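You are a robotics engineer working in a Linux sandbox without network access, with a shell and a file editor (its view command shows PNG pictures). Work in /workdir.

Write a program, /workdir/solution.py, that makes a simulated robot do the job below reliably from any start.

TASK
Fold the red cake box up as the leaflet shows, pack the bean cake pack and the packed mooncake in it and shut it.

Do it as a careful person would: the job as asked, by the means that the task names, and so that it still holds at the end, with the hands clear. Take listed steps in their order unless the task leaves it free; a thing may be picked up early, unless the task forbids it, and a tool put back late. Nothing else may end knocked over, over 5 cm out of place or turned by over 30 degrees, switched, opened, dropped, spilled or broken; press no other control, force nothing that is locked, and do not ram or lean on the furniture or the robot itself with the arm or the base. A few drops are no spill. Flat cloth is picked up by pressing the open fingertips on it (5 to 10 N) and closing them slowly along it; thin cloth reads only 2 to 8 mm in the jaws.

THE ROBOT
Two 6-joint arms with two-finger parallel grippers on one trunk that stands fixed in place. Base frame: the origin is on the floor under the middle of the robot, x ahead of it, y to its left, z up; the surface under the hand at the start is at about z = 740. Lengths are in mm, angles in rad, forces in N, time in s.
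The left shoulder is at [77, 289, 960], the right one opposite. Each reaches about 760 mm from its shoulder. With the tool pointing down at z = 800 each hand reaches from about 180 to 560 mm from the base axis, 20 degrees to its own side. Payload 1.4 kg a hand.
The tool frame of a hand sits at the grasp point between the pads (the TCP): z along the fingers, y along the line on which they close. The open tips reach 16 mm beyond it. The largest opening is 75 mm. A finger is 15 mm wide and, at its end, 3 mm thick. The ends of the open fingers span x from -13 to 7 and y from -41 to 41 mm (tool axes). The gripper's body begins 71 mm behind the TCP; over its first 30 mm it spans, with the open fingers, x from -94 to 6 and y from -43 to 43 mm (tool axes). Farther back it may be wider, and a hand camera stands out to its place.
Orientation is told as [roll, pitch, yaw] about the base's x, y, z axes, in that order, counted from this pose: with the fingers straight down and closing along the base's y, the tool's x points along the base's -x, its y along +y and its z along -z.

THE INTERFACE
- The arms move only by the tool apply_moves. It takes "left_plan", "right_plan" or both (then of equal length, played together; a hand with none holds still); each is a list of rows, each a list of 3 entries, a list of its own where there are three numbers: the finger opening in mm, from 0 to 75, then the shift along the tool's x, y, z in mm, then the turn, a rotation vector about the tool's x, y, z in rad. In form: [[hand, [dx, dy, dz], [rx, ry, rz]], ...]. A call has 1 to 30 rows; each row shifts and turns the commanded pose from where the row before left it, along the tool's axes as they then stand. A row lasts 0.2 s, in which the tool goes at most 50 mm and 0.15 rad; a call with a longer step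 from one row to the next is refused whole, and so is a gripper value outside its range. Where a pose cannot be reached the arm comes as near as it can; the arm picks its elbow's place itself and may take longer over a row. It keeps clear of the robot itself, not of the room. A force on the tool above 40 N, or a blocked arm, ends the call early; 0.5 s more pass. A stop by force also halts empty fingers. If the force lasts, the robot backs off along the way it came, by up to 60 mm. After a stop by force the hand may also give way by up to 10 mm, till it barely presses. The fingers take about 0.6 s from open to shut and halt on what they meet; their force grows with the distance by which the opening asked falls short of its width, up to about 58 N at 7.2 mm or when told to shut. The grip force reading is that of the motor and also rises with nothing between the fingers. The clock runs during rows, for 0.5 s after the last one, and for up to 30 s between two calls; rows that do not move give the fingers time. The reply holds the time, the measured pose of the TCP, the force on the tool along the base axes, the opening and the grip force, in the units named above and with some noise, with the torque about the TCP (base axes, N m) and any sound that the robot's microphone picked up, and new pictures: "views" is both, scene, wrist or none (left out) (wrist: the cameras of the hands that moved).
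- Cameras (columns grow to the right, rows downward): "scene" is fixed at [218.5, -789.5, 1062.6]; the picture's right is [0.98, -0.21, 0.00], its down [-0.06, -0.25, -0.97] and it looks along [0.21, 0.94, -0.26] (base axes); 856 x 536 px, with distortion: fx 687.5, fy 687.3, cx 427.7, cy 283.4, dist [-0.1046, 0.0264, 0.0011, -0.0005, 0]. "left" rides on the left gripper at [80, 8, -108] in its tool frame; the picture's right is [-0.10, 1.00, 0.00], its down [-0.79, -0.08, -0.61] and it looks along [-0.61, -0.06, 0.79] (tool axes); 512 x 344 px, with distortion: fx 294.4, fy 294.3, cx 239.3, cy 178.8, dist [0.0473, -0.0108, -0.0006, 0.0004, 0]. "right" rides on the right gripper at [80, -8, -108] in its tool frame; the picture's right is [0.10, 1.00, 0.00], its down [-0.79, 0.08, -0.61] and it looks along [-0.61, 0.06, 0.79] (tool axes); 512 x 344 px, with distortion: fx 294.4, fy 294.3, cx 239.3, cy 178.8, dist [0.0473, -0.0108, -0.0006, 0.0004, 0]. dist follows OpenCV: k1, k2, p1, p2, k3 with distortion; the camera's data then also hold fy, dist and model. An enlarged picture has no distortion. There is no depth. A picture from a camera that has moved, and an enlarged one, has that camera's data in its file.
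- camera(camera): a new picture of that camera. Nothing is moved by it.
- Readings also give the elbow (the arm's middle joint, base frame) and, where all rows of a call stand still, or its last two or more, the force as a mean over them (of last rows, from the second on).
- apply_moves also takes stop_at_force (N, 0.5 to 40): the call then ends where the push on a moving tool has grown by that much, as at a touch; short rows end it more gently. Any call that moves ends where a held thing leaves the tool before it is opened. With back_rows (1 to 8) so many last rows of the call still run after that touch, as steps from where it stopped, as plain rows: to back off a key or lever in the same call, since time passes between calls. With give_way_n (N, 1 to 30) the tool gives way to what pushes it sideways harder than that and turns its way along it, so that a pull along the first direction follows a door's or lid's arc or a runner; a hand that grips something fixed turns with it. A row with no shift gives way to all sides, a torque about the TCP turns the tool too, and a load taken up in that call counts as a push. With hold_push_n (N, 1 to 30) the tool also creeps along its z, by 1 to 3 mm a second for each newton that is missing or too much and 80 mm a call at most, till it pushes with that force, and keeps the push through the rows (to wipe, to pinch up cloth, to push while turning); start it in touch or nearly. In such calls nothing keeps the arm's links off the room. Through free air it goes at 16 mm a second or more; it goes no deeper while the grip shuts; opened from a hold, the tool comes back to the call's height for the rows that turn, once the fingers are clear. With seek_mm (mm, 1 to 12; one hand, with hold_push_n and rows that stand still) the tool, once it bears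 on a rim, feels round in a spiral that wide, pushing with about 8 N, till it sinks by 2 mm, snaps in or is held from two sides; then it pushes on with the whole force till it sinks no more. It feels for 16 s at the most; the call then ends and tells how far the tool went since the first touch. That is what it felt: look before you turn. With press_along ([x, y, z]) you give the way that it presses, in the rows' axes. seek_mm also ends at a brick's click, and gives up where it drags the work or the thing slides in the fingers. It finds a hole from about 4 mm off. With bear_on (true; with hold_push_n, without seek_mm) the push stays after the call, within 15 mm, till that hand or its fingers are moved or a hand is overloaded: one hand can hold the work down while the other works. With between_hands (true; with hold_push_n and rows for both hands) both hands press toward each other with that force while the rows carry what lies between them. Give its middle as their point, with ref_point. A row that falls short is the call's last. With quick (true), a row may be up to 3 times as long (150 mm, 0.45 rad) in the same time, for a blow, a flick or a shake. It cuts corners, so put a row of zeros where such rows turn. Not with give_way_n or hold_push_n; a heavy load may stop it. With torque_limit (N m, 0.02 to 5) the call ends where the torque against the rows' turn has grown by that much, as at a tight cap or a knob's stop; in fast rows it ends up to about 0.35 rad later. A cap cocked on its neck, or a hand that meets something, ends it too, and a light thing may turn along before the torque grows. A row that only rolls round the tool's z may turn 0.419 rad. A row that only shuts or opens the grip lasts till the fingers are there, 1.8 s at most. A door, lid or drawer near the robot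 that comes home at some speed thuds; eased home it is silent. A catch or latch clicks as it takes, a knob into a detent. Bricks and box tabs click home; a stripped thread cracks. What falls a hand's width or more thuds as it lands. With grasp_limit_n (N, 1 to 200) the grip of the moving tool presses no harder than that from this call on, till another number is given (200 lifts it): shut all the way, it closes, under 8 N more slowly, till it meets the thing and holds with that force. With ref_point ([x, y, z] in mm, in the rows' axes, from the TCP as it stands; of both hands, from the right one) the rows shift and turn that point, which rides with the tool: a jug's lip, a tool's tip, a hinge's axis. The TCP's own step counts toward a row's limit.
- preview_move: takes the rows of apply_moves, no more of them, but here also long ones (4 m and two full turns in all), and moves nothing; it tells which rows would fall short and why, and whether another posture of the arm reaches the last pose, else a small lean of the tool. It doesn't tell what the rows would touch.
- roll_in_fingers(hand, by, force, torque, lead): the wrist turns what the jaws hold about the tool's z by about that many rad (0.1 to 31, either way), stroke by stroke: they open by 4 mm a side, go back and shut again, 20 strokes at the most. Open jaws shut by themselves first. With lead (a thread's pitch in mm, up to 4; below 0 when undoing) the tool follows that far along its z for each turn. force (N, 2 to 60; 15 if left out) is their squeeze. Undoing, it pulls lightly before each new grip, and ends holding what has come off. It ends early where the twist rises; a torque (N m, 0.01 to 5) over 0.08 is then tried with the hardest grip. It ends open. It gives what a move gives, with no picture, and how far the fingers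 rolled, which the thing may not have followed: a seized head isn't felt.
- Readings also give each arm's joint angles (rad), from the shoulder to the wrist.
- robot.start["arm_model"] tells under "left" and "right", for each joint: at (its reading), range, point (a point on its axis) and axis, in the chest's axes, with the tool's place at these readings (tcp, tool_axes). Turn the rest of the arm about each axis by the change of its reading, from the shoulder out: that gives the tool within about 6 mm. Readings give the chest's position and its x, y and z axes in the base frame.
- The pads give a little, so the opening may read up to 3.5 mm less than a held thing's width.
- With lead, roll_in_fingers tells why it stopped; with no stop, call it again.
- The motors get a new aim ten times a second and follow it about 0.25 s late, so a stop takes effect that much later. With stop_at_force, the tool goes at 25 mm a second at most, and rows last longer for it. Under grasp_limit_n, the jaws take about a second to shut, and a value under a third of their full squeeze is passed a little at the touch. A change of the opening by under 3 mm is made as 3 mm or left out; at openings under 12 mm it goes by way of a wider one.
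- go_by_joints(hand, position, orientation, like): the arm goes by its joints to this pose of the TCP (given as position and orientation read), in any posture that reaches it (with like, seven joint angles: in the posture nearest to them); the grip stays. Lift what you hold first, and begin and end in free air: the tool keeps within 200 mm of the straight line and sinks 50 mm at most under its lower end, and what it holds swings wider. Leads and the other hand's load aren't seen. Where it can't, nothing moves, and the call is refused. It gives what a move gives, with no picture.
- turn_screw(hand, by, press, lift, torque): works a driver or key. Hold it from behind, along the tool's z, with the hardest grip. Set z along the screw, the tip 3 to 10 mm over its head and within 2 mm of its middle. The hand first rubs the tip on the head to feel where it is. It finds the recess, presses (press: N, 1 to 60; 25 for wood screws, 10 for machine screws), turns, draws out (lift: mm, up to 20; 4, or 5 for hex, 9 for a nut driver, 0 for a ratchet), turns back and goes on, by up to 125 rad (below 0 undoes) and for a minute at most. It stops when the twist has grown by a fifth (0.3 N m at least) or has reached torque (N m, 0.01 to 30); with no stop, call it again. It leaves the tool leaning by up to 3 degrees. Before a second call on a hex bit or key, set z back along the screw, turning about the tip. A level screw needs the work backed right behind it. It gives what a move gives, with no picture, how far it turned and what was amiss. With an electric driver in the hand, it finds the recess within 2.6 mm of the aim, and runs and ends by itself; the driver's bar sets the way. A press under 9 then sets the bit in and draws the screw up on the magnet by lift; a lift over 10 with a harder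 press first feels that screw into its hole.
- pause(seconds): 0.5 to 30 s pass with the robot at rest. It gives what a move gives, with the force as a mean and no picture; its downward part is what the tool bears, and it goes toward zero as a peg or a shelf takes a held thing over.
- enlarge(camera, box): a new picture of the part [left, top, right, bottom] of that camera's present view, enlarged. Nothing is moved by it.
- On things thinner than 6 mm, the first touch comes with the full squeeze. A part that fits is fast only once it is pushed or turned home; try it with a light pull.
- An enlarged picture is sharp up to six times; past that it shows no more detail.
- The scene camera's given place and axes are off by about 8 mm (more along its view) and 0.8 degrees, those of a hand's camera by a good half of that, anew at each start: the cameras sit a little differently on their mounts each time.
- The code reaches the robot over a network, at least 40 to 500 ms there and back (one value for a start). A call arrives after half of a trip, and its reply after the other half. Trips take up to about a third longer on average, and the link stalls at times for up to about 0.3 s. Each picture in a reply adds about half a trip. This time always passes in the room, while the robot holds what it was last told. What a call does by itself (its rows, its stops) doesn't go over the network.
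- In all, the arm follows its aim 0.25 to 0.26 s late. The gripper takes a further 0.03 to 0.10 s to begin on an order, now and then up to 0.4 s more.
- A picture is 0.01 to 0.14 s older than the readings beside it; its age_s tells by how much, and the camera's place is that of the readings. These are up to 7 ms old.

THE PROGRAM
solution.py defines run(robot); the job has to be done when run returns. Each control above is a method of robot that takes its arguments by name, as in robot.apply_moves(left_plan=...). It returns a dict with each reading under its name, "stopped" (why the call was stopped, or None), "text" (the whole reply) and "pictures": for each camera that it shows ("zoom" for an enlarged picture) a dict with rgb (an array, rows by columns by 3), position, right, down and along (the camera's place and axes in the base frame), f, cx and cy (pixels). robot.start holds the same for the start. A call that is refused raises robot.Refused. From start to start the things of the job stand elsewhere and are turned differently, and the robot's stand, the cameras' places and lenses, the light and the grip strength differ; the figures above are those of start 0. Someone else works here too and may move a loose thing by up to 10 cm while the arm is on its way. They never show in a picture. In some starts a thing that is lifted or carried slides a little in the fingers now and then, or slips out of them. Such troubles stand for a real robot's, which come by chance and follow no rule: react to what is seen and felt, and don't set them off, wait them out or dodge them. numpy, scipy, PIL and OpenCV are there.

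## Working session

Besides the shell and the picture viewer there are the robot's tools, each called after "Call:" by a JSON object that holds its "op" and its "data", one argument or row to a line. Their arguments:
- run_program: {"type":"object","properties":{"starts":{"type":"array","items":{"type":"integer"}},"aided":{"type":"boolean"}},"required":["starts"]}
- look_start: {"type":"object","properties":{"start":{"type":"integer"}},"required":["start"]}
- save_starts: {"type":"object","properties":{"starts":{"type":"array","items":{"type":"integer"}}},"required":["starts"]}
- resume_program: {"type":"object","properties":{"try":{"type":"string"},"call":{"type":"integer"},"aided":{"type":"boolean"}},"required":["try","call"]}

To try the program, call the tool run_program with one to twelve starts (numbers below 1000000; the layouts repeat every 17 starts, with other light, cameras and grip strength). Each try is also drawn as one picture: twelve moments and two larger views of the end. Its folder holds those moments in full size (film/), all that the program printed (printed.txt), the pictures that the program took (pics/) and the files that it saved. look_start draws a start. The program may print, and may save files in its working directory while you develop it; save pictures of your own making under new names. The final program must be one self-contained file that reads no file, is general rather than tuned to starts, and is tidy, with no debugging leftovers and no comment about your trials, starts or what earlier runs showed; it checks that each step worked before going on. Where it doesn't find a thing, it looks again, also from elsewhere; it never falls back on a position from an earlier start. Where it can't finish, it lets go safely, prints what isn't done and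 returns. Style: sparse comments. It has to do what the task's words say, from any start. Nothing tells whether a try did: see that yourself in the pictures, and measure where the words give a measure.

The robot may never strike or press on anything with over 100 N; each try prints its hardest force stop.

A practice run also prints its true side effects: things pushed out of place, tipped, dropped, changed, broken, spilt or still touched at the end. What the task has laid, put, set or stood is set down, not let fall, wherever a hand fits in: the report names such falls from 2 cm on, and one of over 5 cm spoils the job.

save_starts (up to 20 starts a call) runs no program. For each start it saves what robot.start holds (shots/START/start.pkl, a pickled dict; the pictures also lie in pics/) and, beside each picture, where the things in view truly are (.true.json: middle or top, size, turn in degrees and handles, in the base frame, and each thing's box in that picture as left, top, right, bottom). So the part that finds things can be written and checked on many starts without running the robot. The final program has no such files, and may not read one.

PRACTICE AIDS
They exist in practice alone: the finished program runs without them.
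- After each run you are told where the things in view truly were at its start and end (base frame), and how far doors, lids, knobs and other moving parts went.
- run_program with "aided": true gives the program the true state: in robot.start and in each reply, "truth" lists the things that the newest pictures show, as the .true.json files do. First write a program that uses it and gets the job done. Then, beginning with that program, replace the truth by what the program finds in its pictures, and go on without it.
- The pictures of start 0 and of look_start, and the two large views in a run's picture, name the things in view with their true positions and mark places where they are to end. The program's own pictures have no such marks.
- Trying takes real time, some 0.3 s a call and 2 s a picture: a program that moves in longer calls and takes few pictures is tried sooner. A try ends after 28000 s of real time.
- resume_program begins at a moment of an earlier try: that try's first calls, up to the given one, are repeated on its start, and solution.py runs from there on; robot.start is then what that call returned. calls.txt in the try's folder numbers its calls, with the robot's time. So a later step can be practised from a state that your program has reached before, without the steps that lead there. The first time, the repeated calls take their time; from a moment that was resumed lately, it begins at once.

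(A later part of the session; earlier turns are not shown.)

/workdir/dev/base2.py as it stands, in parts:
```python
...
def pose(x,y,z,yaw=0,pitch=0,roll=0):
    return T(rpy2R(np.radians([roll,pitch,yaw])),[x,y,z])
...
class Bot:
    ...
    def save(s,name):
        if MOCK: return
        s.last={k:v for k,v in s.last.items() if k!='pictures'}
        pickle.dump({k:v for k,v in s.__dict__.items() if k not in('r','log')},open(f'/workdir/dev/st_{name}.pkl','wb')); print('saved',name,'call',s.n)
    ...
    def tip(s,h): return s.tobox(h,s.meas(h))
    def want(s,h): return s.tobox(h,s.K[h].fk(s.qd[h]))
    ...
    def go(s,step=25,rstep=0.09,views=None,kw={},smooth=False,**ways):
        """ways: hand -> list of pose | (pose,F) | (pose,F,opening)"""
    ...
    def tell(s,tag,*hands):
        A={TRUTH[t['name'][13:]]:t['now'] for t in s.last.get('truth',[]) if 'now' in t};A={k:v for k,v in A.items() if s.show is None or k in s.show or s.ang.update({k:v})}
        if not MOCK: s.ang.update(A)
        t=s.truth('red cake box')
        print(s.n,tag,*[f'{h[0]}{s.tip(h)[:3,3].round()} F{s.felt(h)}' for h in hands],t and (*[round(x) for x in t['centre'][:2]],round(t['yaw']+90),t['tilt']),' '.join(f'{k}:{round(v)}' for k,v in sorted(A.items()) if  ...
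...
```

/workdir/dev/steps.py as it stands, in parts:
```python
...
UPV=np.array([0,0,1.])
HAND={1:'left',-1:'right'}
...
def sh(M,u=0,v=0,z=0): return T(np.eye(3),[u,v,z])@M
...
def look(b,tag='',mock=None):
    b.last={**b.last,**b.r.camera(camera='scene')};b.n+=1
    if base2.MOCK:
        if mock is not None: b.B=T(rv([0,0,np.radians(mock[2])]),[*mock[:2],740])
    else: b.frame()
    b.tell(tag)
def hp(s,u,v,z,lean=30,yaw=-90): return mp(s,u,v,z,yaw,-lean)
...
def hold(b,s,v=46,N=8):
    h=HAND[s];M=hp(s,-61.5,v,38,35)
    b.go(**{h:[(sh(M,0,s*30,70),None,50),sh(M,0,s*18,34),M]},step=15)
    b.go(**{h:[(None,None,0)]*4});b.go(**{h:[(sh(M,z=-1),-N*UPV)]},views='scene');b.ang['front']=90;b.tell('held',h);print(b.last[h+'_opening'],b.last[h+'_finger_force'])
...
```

Call:
{"op": "resume_program", "data": {
  "try": "058_start1",
  "call": 106,
  "aided": true
}}

```text
start 1: the program ran to its end; ended at 269 s after 12 calls; force stops 0; side effects: none; picture: runs/059_start1/film.png
truly, at the start (base frame, mm): red cake box middle [379.0, 122.0, 741.0], turned -80.0 degrees; bean cake pack middle [292.0, -196.0, 750.0], turned 46.0 degrees; red cake box inside top [383.0, 123.0, 743.0], turned -80.0 degrees; packed mooncake middle [425.0, -250.0, 751.0], turned -151.0 degrees; red cake box left outer wall middle [359.0, 243.0, 741.0], turned to 0.0 degrees (shut 90.0, open 0.0); red cake box front wall middle [286.0, 106.0, 741.0], turned to 0.0 degrees (shut 90.0, open 0.0); red cake box left front ear middle [268.0, 217.0, 741.0], turned to -0.0 degrees (shut 90.0, open 0.0); red cake box left wall top middle [353.0, 280.0, 741.0], turned to 0.0 degrees (shut 90.0, open 0.0); red cake box back wall middle [474.0, 138.0, 741.0], turned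 to -0.0 degrees (shut 90.0, open 0.0); red cake box left back ear middle [453.0, 249.0, 741.0], turned to 0.0 degrees (shut 90.0, open 0.0); red cake box left inner wall middle [347.0, 316.0, 741.0], turned to 0.0 degrees (shut 90.0, open 0.0); red cake box right outer wall middle [400.0, 1.0, 741.0], turned to 0.0 degrees (shut 90.0, open 0.0); red cake box right front ear middle [305.0, -5.0, 741.0], turned to -0.0 degrees (shut 90.0, open 0.0); red cake box right back ear middle [491.0, 27.0, 741.0], turned to 0.0 degrees (shut 90.0, open 0.0); red cake box right wall top middle [406.0, -36.0, 741.0], turned to 0.0 degrees (shut 90.0, open 0.0); red cake box left lid wing middle [550.0, 255.0, 741.0], turned to 0.0 degrees (shut 90.0, open 0.0)
truly, at the end (base frame, mm): red cake box middle [396.0, 119.0, 742.0], turned -97.0 degrees; bean cake pack middle [292.0, -196.0, 750.0], turned 46.0 degrees; red cake box inside top [400.0, 119.0, 743.0], turned -97.0 degrees; packed mooncake middle [425.0, -250.0, 751.0], turned -151.0 degrees; red cake box right wall top middle [385.0, 35.0, 809.0], turned to 94.9 degrees (shut 90.0, open 0.0); red cake box right lid wing middle [453.0, 9.0, 870.0], turned to 1.4 degrees (shut 90.0, open 0.0); red cake box right outer wall middle [385.0, 31.0, 776.0], turned to 89.6 degrees (shut 90.0, open 0.0); red cake box right inner wall middle [386.0, 38.0, 775.0], turned to 85.4 degrees (shut 90.0, open 0.0); red cake box right front ear middle [350.0, 39.0, 775.0], turned to 89.5 degrees (shut 90.0, open 0.0); red cake box right back ear middle [420.0, 30.0, 775.0], turned to 89.5 degrees (shut 90.0, open 0.0); red cake box lid middle [466.0, 110.0, 869.0], turned to -4.9 degrees (shut 90.0, open 0.0); red cake box front wall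 middle [333.0, 127.0, 775.0], turned to 87.9 degrees (shut 90.0, open 0.0); red cake box left front ear middle [342.0, 239.0, 774.0], turned to -10.2 degrees (shut 90.0, open 0.0); red cake box back wall middle [458.0, 111.0, 776.0], turned to 88.0 degrees (shut 90.0, open 0.0); red cake box tuck flap middle [477.0, 109.0, 958.0], turned to 0.1 degrees (shut 90.0, open 0.0); red cake box left lid wing middle [469.0, 211.0, 871.0], turned to 21.8 degrees (shut 90.0, open 0.0)
truly, parts that move: red cake box left outer wall turns from 90 (shut) to 0 (open) degrees: 0 at the start, 0 to 0.1 on the way, 0.1 at the end; red cake box front wall turns from 90 (shut) to 0 (open) degrees: 0 at the start, 0 to 87.9 on the way, 87.9 at the end; red cake box left front ear turns from 90 (shut) to 0 (open) degrees: -0 at the start, -10.2 to -0 on the way, -10.2 at the end; red cake box left wall top turns from 90 (shut) to 0 (open) degrees: 0 at the start, 0 to 0.3 on the way, 0.3 at the end; red cake box back wall turns from 90 (shut) to 0 (open) degrees: -0 at the start, -0 to 88 on the way, 88 at the end; red cake box left back ear turns from 90 (shut) to 0 (open) degrees: 0 at the start, -18.3 to 0 on the way, -18.3 at the end; red cake box left inner wall turns from 90 (shut) to 0 (open) degrees: 0 at the start, 0 to 0 on the way, 0 at the end; red cake box right outer wall turns from 90 (shut) to 0 (open) degrees: 0 at the start, 0 to 90.3 on the way, 89.6 at the end
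107 free (396, 119, -7, 0) back:86 front:87 rin:104 rout:90 rtop:75
108 over r[ -8. -72.  86.] F[ 0.7  0.5 -3.7] (396, 119, -7, 0) back:86 front:87 rin:104 rout:90 rtop:75
110 3 r[ -9. -74.  78.] F[ 1.1  1.  -8.4] (396, 119, -7, 0) back:86 front:87 rin:98 rout:90 rtop:81 heard: click, click
{'stopped': None, 'time': 256.3, 'heard': 'click, click'}
111 6 r[-10. -74.  77.] F[  0.8   0.7 -10.1] (396, 119, -7, 0) back:88 front:88 rin:98 rout:90 rtop:81
{'stopped': None, 'time': 257.6}
112 10 r[-10. -74.  76.] F[  0.7   0.6 -14. ] (396, 119, -7, 0) back:88 front:88 rin:98 rout:90 rtop:81
{'stopped': None, 'time': 258.8}
113 15 r[-11. -75.  74.] F[  0.4   0.2 -17.4] (396, 119, -7, 0) back:88 front:88 rin:91 rout:90 rtop:90
{'stopped': None, 'time': 260.2}
114 20 r[-12. -76.  73.] F[  0.3   0.3 -23.3] (396, 119, -7, 0) back:88 front:88 rin:86 rout:90 rtop:95
{'stopped': None, 'time': 261.7}
115 25 r[-13. -77.  70.] F[ -0.1  -0.2 -26.1] (396, 119, -7, 0) back:88 front:88 rin:86 rout:90 rtop:95
{'stopped': None, 'time': 263.1}
116 30 r[-15. -77.  66.] F[ -0.5  -0.6 -30.1] (396, 119, -7, 0) back:88 front:88 rin:85 rout:90 rtop:95
{'stopped': None, 'time': 264.5}
117 off (396, 119, -7, 0) back:88 front:88 rin:85 rout:90 rtop:95
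```

```bash
cd /workdir
cat >> dev/steps.py <<'E'
def side_seat(b,s,u=-22,pi=-18):
    h=HAND[s];P=b.tip(h)[:3,3];print('pinch at',P)
    b.go(**{h:[(None,None,0)]*3},kw=dict(grasp_limit_n=9));M=b.want(h)
    b.go(**{h:[(M,-10*UPV),(sh(M,z=-14),-18*UPV)]},step=4,views='wrist');b.tell('drag',h)
    b.go(**{h:[(sh(M,z=-10),None)]});b.go(**{h:[(None,None,24)]*3},kw=dict(grasp_limit_n=200))
    M=pose(u+12,P[1]-s*3,76,0,pi)
    b.go(**{h:[sh(M,-8,s*2,-20),sh(M,0,0,14),(None,None,0),(None,None,0),(None,None,0)]})
    b.go(**{h:[M,(M,-4*UPV)]},step=5,views='wrist');b.tell('on top',h)
    if b.tip(h)[2,3]>70: b.go(**{h:[(M,-16*UPV)]},views='wrist');b.tell('seated',h)
    b.go(**{h:[M,sh(M,0,s*10,40)]})
def release(b,s):
    h=HAND[s];M=b.want(h);b.go(**{h:[(None,None,30)]*3+[sh(M,0,s*35,50),sh(M,0,s*80,90)]})
def flatten(b):
    def at(w,l,d=5): return pose(*pt({'back':88,'lid':l,'lwing':w},'lwing',198,122,d),20,0,-50)
    b.go(left=[pose(0,190,150,20,0,-45),sh(at(22,-4),-20,50),at(22,-4,15)],views='scene')
    b.go(left=[(at(22,-4),[.5,0,0]),(at(0,-14),[2,0,0],None,{'lwing':0,'lid':-14}),(at(-25,-20),[2,-.5,0],None,{'lwing':-25,'lid':-20})],step=8,views='scene');b.tell('flat','left')
    b.go(left=[(at(0,-8),None,None,{'lwing':0,'lid':-8}),at(10,-4,20),sh(at(10,-4,20),0,50)],step=15,views='scene');b.tell('rest')
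E
cat > solution.py <<'E'
import sys; sys.path.insert(0,'/workdir/dev')
from steps import *
def run(robot):
    b=Bot(robot,'c10');b.show='rin rtop rout back'.split()
    side_seat(b,-1);b.ang.update(rtop=90,rin=90);look(b,'right done');b.save('c11')
    release(b,1);b.go(right=[pose(-50,-130,150,45,-20,0),hp(-1,-61,110,130,30)]);hold(b,-1);look(b,'held');b.save('c12')
    b.show='lid lwing back lbe lfe lin ltop lout'.split()
    b.go(left=[pose(-30,190,150,-30,-15,-20)])
    flatten(b);b.save('c13')
E
python3 dev/mock.py 1 c10
```

```text
!! run:5 side_s:146 | r fing-rfe -1, r fing-rout 0, r fing-rtop -1, r fing-rin -1
!! run:5 side_s:147 | r fing-rfe -1, r fing-rout -1, r fing-rtop -1, r fing-rin -1, body-j5 21
!! run:5 side_s:148 | r fing-rfe -1, r fing-rout -1, r fing-rtop -1, r fing-rin -1, body-j5 20
calls 17 time 38
```

Call:
{"op": "resume_program", "data": {
  "try": "054_start1",
  "call": 99,
  "aided": true
}}

```text
start 1: the program ran to its end; ended at 282 s after 19 calls; force stops 0; side effects: gift front is still touched; picture: runs/060_start1/film.png
truly, at the start (base frame, mm): red cake box middle [379.0, 122.0, 741.0], turned -80.0 degrees; bean cake pack middle [292.0, -196.0, 750.0], turned 46.0 degrees; red cake box inside top [383.0, 123.0, 743.0], turned -80.0 degrees; packed mooncake middle [425.0, -250.0, 751.0], turned -151.0 degrees; red cake box left outer wall middle [359.0, 243.0, 741.0], turned to 0.0 degrees (shut 90.0, open 0.0); red cake box front wall middle [286.0, 106.0, 741.0], turned to 0.0 degrees (shut 90.0, open 0.0); red cake box left front ear middle [268.0, 217.0, 741.0], turned to -0.0 degrees (shut 90.0, open 0.0); red cake box left wall top middle [353.0, 280.0, 741.0], turned to 0.0 degrees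 (shut 90.0, open 0.0); red cake box back wall middle [474.0, 138.0, 741.0], turned to -0.0 degrees (shut 90.0, open 0.0); red cake box left back ear middle [453.0, 249.0, 741.0], turned to 0.0 degrees (shut 90.0, open 0.0); red cake box left inner wall middle [347.0, 316.0, 741.0], turned to 0.0 degrees (shut 90.0, open 0.0); red cake box right outer wall middle [400.0, 1.0, 741.0], turned to 0.0 degrees (shut 90.0, open 0.0); red cake box right front ear middle [305.0, -5.0, 741.0], turned to -0.0 degrees (shut 90.0, open 0.0); red cake box right back ear middle [491.0, 27.0, 741.0], turned to 0.0 degrees (shut 90.0, open 0.0); red cake box right wall top middle [406.0, -36.0, 741.0], turned to 0.0 degrees (shut 90.0, open 0.0); red cake box left lid wing middle [550.0, 255.0, 741.0], turned to 0.0 degrees (shut 90.0, open 0.0)
truly, at the end (base frame, mm): red cake box middle [406.0, 118.0, 742.0], turned -95.0 degrees; bean cake pack middle [292.0, -196.0, 750.0], turned 46.0 degrees; red cake box inside top [410.0, 117.0, 743.0], turned -95.0 degrees; red cake box right front ear middle [364.0, 36.0, 775.0], turned to 89.5 degrees (shut 90.0, open 0.0); red cake box front wall middle [344.0, 124.0, 775.0], turned to 88.1 degrees (shut 90.0, open 0.0); red cake box right inner wall middle [399.0, 37.0, 776.0], turned to 88.9 degrees (shut 90.0, open 0.0); red cake box right outer wall middle [398.0, 30.0, 776.0], turned to 89.6 degrees (shut 90.0, open 0.0); red cake box right wall top middle [398.0, 33.0, 810.0], turned to 90.5 degrees (shut 90.0, open 0.0); red cake box left lid wing middle [493.0, 212.0, 869.0], turned to -3.7 degrees (shut 90.0, open 0.0); red cake box right back ear middle [434.0, 30.0, 775.0], turned to 89.5 degrees (shut 90.0, open 0.0);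 red cake box back wall middle [469.0, 112.0, 776.0], turned to 87.6 degrees (shut 90.0, open 0.0); red cake box left back ear middle [488.0, 222.0, 774.0], turned to -18.3 degrees (shut 90.0, open 0.0); red cake box left inner wall middle [425.0, 313.0, 742.0], turned to 0.2 degrees (shut 90.0, open 0.0); red cake box left wall top middle [421.0, 277.0, 742.0], turned to 0.3 degrees (shut 90.0, open 0.0); red cake box left outer wall middle [418.0, 240.0, 742.0], turned to 0.1 degrees (shut 90.0, open 0.0); red cake box right lid wing middle [472.0, 9.0, 869.0], turned to 1.3 degrees (shut 90.0, open 0.0)
truly, parts that move: red cake box left outer wall turns from 90 (shut) to 0 (open) degrees: 0 at the start, 0 to 0.1 on the way, 0.1 at the end; red cake box front wall turns from 90 (shut) to 0 (open) degrees: 0 at the start, 0 to 88.3 on the way, 88.1 at the end; red cake box left front ear turns from 90 (shut) to 0 (open) degrees: -0 at the start, -10.2 to -0 on the way, -10.1 at the end; red cake box left wall top turns from 90 (shut) to 0 (open) degrees: 0 at the start, 0 to 0.3 on the way, 0.3 at the end; red cake box back wall turns from 90 (shut) to 0 (open) degrees: -0 at the start, -0 to 88.1 on the way, 87.6 at the end; red cake box left back ear turns from 90 (shut) to 0 (open) degrees: 0 at the start, -18.3 to 0 on the way, -18.3 at the end; red cake box left inner wall turns from 90 (shut) to 0 (open) degrees: 0 at the start, 0 to 0.2 on the way, 0.2 at the end; red cake box right outer wall turns from 90 (shut) to 0 (open) degrees: 0 at the start, 0 to 90.4 on the way, 89.6 at the end
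pinch at [-22.5 -75.5  32.2]
101 drag r[-23. -78.   8.] F[  0.5  -0.3 -20.7] (396, 119, -7, 0) back:87 rin:100 rout:90 rtop:81 heard: click, click
105 on top r[ -9. -73.  77.] F[ 0.9  0.7 -9.2] (396, 119, -7, 0) back:88 rin:99 rout:90 rtop:80
106 seated r[-11. -72.  73.] F[  0.3   0.1 -18.8] (396, 119, -7, 0) back:88 rin:89 rout:90 rtop:92
108 right done (396, 119, -7, 0) back:88 rin:89 rout:90 rtop:91
saved c11 call 108
113 held r[-60. -44.  40.] F[  0.7   1.9 -11.8] (406, 118, -5, 0) back:88 rin:89 rout:90 rtop:90
2.0 55.7
114 held (406, 118, -5, 0) back:88 rin:89 rout:90 rtop:90
saved c12 call 114
117 flat l[105. 120. 131.] F[ 1.2 -1.  -0.5] (406, 118, -5, 0) back:86 lbe:-18 lfe:-10 lid:-17 lwing:-21
118 rest (406, 118, -5, 0) back:88 lbe:-18 lwing:-4
saved c13 call 118
```

```bash
cd /workdir; ls; ls dev; wc -l dev/*.py; cat solution.py
```

```text
dev
pics
runs
shots
solution.py
start0
__pycache__
base0.py
base1.py
base2.py
boxm.py
cam0.py
crop.py
exp_lid.py
exp_lift.py
exp_main.py
fit_outline.py
kin.py
mock.py
orient.py
sheet.py
st_a1.pkl
st_a2.pkl
st_b1.pkl
st_b2.pkl
st_b3.pkl
st_b4.pkl
st_b5.pkl
st_b6.pkl
st_b7.pkl
st_b8.pkl
st_c10.pkl
st_c11.pkl
st_c12.pkl
st_c13.pkl
st_c5.pkl
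st_c6.pkl
st_c7.pkl
st_c8.pkl
st_c9.pkl
st_c9b.pkl
st_d0.pkl
st_d3.pkl
st_e1.pkl
steps.py
steps_old.py
   27 dev/base0.py
   37 dev/base1.py
  105 dev/base2.py
   56 dev/boxm.py
   18 dev/cam0.py
    8 dev/crop.py
   20 dev/exp_lid.py
   22 dev/exp_lift.py
   11 dev/exp_main.py
   53 dev/fit_outline.py
   56 dev/kin.py
   75 dev/mock.py
   48 dev/orient.py
   13 dev/sheet.py
  160 dev/steps.py
   89 dev/steps_old.py
  798 total
import sys; sys.path.insert(0,'/workdir/dev')
from steps import *
def run(robot):
    b=Bot(robot,'c10');b.show='rin rtop rout back'.split()
    side_seat(b,-1);b.ang.update(rtop=90,rin=90);look(b,'right done');b.save('c11')
    release(b,1);b.go(right=[pose(-50,-130,150,45,-20,0),hp(-1,-61,110,130,30)]);hold(b,-1);look(b,'held');b.save('c12')
    b.show='lid lwing back lbe lfe lin ltop lout'.split()
    b.go(left=[pose(-30,190,150,-30,-15,-20)])
    flatten(b);b.save('c13')
```

```bash
cd /workdir; cat dev/base2.py; cat dev/kin.py
```

```text
import numpy as np, pickle
from kin import *
from boxm import *
from PIL import Image
np.set_printoptions(precision=1,suppress=True,linewidth=200)
H=('left','right'); MOCK=False
KP=np.array([80,80,80,10,10,10.])
UP=np.array([5,10,8,7,8,6])*1e-3; DN=np.array([5,16,6,10,7,7])*1e-3
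TIP=np.array([-1.,0,16])
class Short(Exception): pass
def lerp(A,B,t): return T(A[:3,:3]@rv(t*logR(A[:3,:3].T@B[:3,:3])),A[:3,3]+t*(B[:3,3]-A[:3,3]))
def pose(x,y,z,yaw=0,pitch=0,roll=0):
    return T(rpy2R(np.radians([roll,pitch,yaw])),[x,y,z])
TT=T(np.eye(3),TIP); TTi=np.linalg.inv(TT)
class Bot:
    show=None
    """poses are those of the fingertip, in the frame s.B"""
    def __init__(s,robot,state=None):
        s.r=robot; s.last=robot.start; s.log=[]; s.n=0; s.ang={}; s.heard=[]; s.skip=set()
        if state:
            s.__dict__.update(pickle.load(open(f'/workdir/dev/st_{state}.pkl','rb'))); return
        s.K={h:Kin(robot.start,h) for h in H}
        s.B=np.eye(4); s.off={h:np.zeros(3) for h in H}
        s.cmd={h:s.meas(h) for h in H}; s.op={h:75 for h in H}
        s.qd={h:s.q(h) for h in H}; s.lead={h:np.zeros(6) for h in H}; s.F={h:np.zeros(3) for h in H}
    def save(s,name):
        if MOCK: return
        s.last={k:v for k,v in s.last.items() if k!='pictures'}
        pickle.dump({k:v for k,v in s.__dict__.items() if k not in('r','log')},open(f'/workdir/dev/st_{name}.pkl','wb')); print('saved',name,'call',s.n)
    def meas(s,h): return T(rpy2R(s.last[h+'_orientation']),s.last[h+'_position'])
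    def tobox(s,h,M):
        M=np.linalg.inv(s.B)@M@TT; M[:3,3]+=s.off[h]; return M
    def tip(s,h): return s.tobox(h,s.meas(h))
    def want(s,h): return s.tobox(h,s.K[h].fk(s.qd[h]))
    def q(s,h): return s.K[h].ik(s.meas(h),np.array(s.last[h+'_joint angles'])[IDX])[0]
    def felt(s,h):
        q=s.q(h);qc=s.K[h].ik(s.cmd[h],q)[0];J=s.K[h].fk(q,True)[1][:3]/1000
        w=1/(KP*(UP+DN)/2)
        return s.B[:3,:3].T@np.linalg.lstsq(J.T*w[:,None],w*KP*(qc-q),rcond=None)[0]
    def run(s,paths,views=None,**kw):
        plans={};ends={}
        for h,P in paths.items():
            K=s.K[h];q=s.qd[h];A=s.cmd[h];rows=[];E=[]
            for M,F,op,An in P:
                M=M.copy();M[:3,3]-=s.off[h]
                Fw=s.B[:3,:3]@F;N,J,_=K.fk(q,True);sp=J.T@np.r_[Fw,np.cross(N[:3,:3]@TIP,Fw)]/1000/KP
                lo=K.rng[:,0]+.05-np.minimum(sp,0);hi=K.rng[:,1]-.05-np.maximum(sp,0);lo[2]+=.45
                qn,e,dev=soft_ik(K,s.B@M,q,lo,hi)
                if e>2 or dev>30: raise Short(f'{h} ik {e:.1f} {dev:.0f} {np.round(qn*100)} at {M[:3,3]}')
                if MOCK: MOCK(K,qn,op,s.B,An,h,dev)
                s.lead[h]=np.clip(s.lead[h]+3*(qn-q),-DN,UP);q=qn
                N,J,_=K.fk(q,True)
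                tau=J.T@np.r_[Fw/1000,np.cross(N[:3,:3]@TIP,Fw)/1000]
                C=K.fk(q+s.lead[h]+tau/KP)
                rows.append([float(op),(A[:3,:3].T@(C[:3,3]-A[:3,3])).tolist(),logR(A[:3,:3].T@C[:3,:3]).tolist()]);A=C;E.append(C)
            s.qd[h]=q;s.F[h]=np.array(F,float);s.op[h]=op;plans[h]=rows;ends[h]=E
        n=len(rows)
        for i in range(0,n,30):
            k=dict(kw)
            if views and i+30>=n: k['views']=views
            s.last=s.r.apply_moves(**{h+'_plan':p[i:i+30] for h,p in plans.items()},**k); s.n+=1
            for h in plans: s.cmd[h]=ends[h][min(n,i+30)-1]
            s.log.append(({h:s.cmd[h].copy() for h in H},s.last))
            s.heard+=[l for l in s.last['text'].split('\n') if 'sound' in l or 'hear' in l or 'click' in l]
            bad=[f'{k}: {v}' for k,v in s.last.items() if 'out of reach' in k]+([s.last['stopped']] if s.last['stopped'] else [])
            if bad: raise Short(bad)
        if MOCK:
            for h in H:
                M=s.K[h].fk(s.qd[h]);s.last={**s.last,h+'_position':M[:3,3].tolist(),h+'_orientation':R2rpy(M[:3,:3]).tolist()}
        return s.last
    def go(s,step=25,rstep=0.09,views=None,kw={},smooth=False,**ways):
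        """ways: hand -> list of pose | (pose,F) | (pose,F,opening)"""
        W={}
        for h,L in ways.items():
            if not isinstance(L,list): L=[L]
            cur=(s.want(h),s.F[h],s.op[h],dict(s.ang));W[h]=[cur]
            for w in L:
                w=w if isinstance(w,tuple) else (w,)
                cur=(w[0] if w[0] is not None else cur[0],np.array(w[1],float) if len(w)>1 and w[1] is not None else np.zeros(3),w[2] if len(w)>2 and w[2] is not None else cur[2],{**cur[3],**w[3]} if len(w)>3 else cur[3]);W[h].append(cur)
        m=max(len(w) for w in W.values());paths={h:[] for h in W}
        for h in W: W[h]+=[W[h][-1]]*(m-len(W[h]))
        for i in range(1,m):
            n=1
            for h in W:
                a,b=W[h][i-1],W[h][i]
                n=max(n,int(np.ceil(np.linalg.norm(a[0][:3,3]-b[0][:3,3])/step)),int(np.ceil(np.linalg.norm(logR(a[0][:3,:3].T@b[0][:3,:3]))/rstep)),int(np.ceil(np.linalg.norm(a[1]-b[1])/2)))
            for h in W:
                a,b=W[h][i-1],W[h][i]
                paths[h]+=[(lerp(a[0],b[0],t),a[1]+t*(b[1]-a[1]),a[2]+t*(b[2]-a[2]) if smooth else b[2],{k:a[3].get(k,0)+t*(v-a[3].get(k,0)) for k,v in b[3].items()}) for t in np.arange(1,n+1)/n]
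        for h in W: s.ang.update({k:v for k,v in W[h][-1][3].items() if v!=W[h][0][3].get(k)})
        return s.run(paths,views,**kw)
    def truth(s,name):
        for t in s.last.get('truth',[]):
            if t['name']==name: return t
    def frame(s):
        t=s.truth('red cake box'); s.B=T(rv([0,0,np.radians(t['yaw']+90)]),t['centre'][:2]+[740])
    def tell(s,tag,*hands):
        A={TRUTH[t['name'][13:]]:t['now'] for t in s.last.get('truth',[]) if 'now' in t};A={k:v for k,v in A.items() if s.show is None or k in s.show or s.ang.update({k:v})}
        if not MOCK: s.ang.update(A)
        t=s.truth('red cake box')
        print(s.n,tag,*[f'{h[0]}{s.tip(h)[:3,3].round()} F{s.felt(h)}' for h in hands],t and (*[round(x) for x in t['centre'][:2]],round(t['yaw']+90),t['tilt']),' '.join(f'{k}:{round(v)}' for k,v in sorted(A.items()) if abs(v)>=2),*s.heard); s.heard=[]
    def snap(s,name,box=None,cam='scene'):
        r=s.r.enlarge(camera=cam,box=box) if box else s.r.camera(camera=cam); s.n+=1
        s.last={**s.last,**r}
        Image.fromarray(r['pictures']['zoom' if box else cam]['rgb']).save(f's_{s.n:03d}_{name}.png')
import numpy as np
from scipy.optimize import lsq_linear
from scipy.spatial.transform import Rotation as Rot
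R0=np.diag([-1.,1,-1])
IDX=[0,1,3,4,5,6]
def rpy2R(o): return Rot.from_euler('xyz',o).as_matrix()@R0
def R2rpy(R): return Rot.from_matrix(R@R0).as_euler('xyz')
def rv(v): return Rot.from_rotvec(v).as_matrix()
def logR(R): return Rot.from_matrix(R).as_rotvec()
def T(R,p):
    M=np.eye(4);M[:3,:3]=R;M[:3,3]=p;return M
def rod(a,t):
    K=np.array([[0,-a[2],a[1]],[a[2],0,-a[0]],[-a[1],a[0],0]])
    return np.eye(3)+np.sin(t)*K+(1-np.cos(t))*K@K
class Kin:
    def __init__(s,start,h):
        m=start['arm_model'][h]
        C=np.array(start['chest axes']).T; c=np.array(start['chest position'])
        s.q0=np.array(m['at'])[IDX]; s.rng=np.array(m['range'])[IDX]
        s.pt=np.array(m['point'])[IDX]@C.T+c
        ax=np.array(m['axis'])[IDX]@C.T; s.ax=ax/np.linalg.norm(ax,axis=1)[:,None]
        s.T0=T(Rot.from_matrix(C@np.array(m['tool_axes']).T).as_matrix(),C@m['tcp']+c)
    def fk(s,q,jac=False):
        R=np.eye(3);p=np.zeros(3);A=[];P=[]
        for i in range(6):
            A.append(R@s.ax[i]);P.append(R@s.pt[i]+p)
            r=rod(s.ax[i],q[i]-s.q0[i])
            p=p+R@(s.pt[i]-r@s.pt[i]);R=R@r
        M=T(R,p)@s.T0
        if not jac: return M
        A=np.array(A);P=np.array(P)
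        return M,np.vstack([np.cross(A,M[:3,3]-P).T,A.T]),P
    def ik(s,M,q,n=30):
        q=np.array(q,float)
        for _ in range(n):
            N,J,_p=s.fk(q,True)
            e=np.r_[M[:3,3]-N[:3,3],200*logR(M[:3,:3]@N[:3,:3].T)]
            if np.abs(e).max()<1e-3: break
            J[3:]*=200
            d=np.linalg.solve(J.T@J+4*np.eye(6),J.T@e)
            q+=d*min(1,0.4/np.abs(d).max())
        return q,np.linalg.norm(e)
TIP=np.array([-1.,0,16])
def soft_ik(K,M,q,lo,hi):
    """fingertip to M's place; the orientation gives way where a joint would pass lo or hi"""
    q=np.clip(q,lo,hi)
    for _ in range(40):
        N,J,_p=K.fk(q,True);r=N[:3,:3]@TIP
        J=np.vstack([J[:3]+np.cross(J[3:].T,r).T,30*J[3:]])
        e=np.r_[M[:3,3]-N[:3,3]-r,30*logR(M[:3,:3]@N[:3,:3].T)]
        d=np.linalg.solve(J.T@J+np.eye(6),J.T@e)
        if (q+d<lo).any() or (q+d>hi).any(): d=lsq_linear(np.vstack([J,np.eye(6)]),np.r_[e,np.zeros(6)],(lo-q,hi-q),method='bvls').x
        d*=min(1,.3/max(np.abs(d).max(),1e-9))
        q=q+d
        if np.abs(d).max()<2e-5: break
    return q,np.linalg.norm(e[:3]),np.degrees(np.linalg.norm(e[3:])/30)
```

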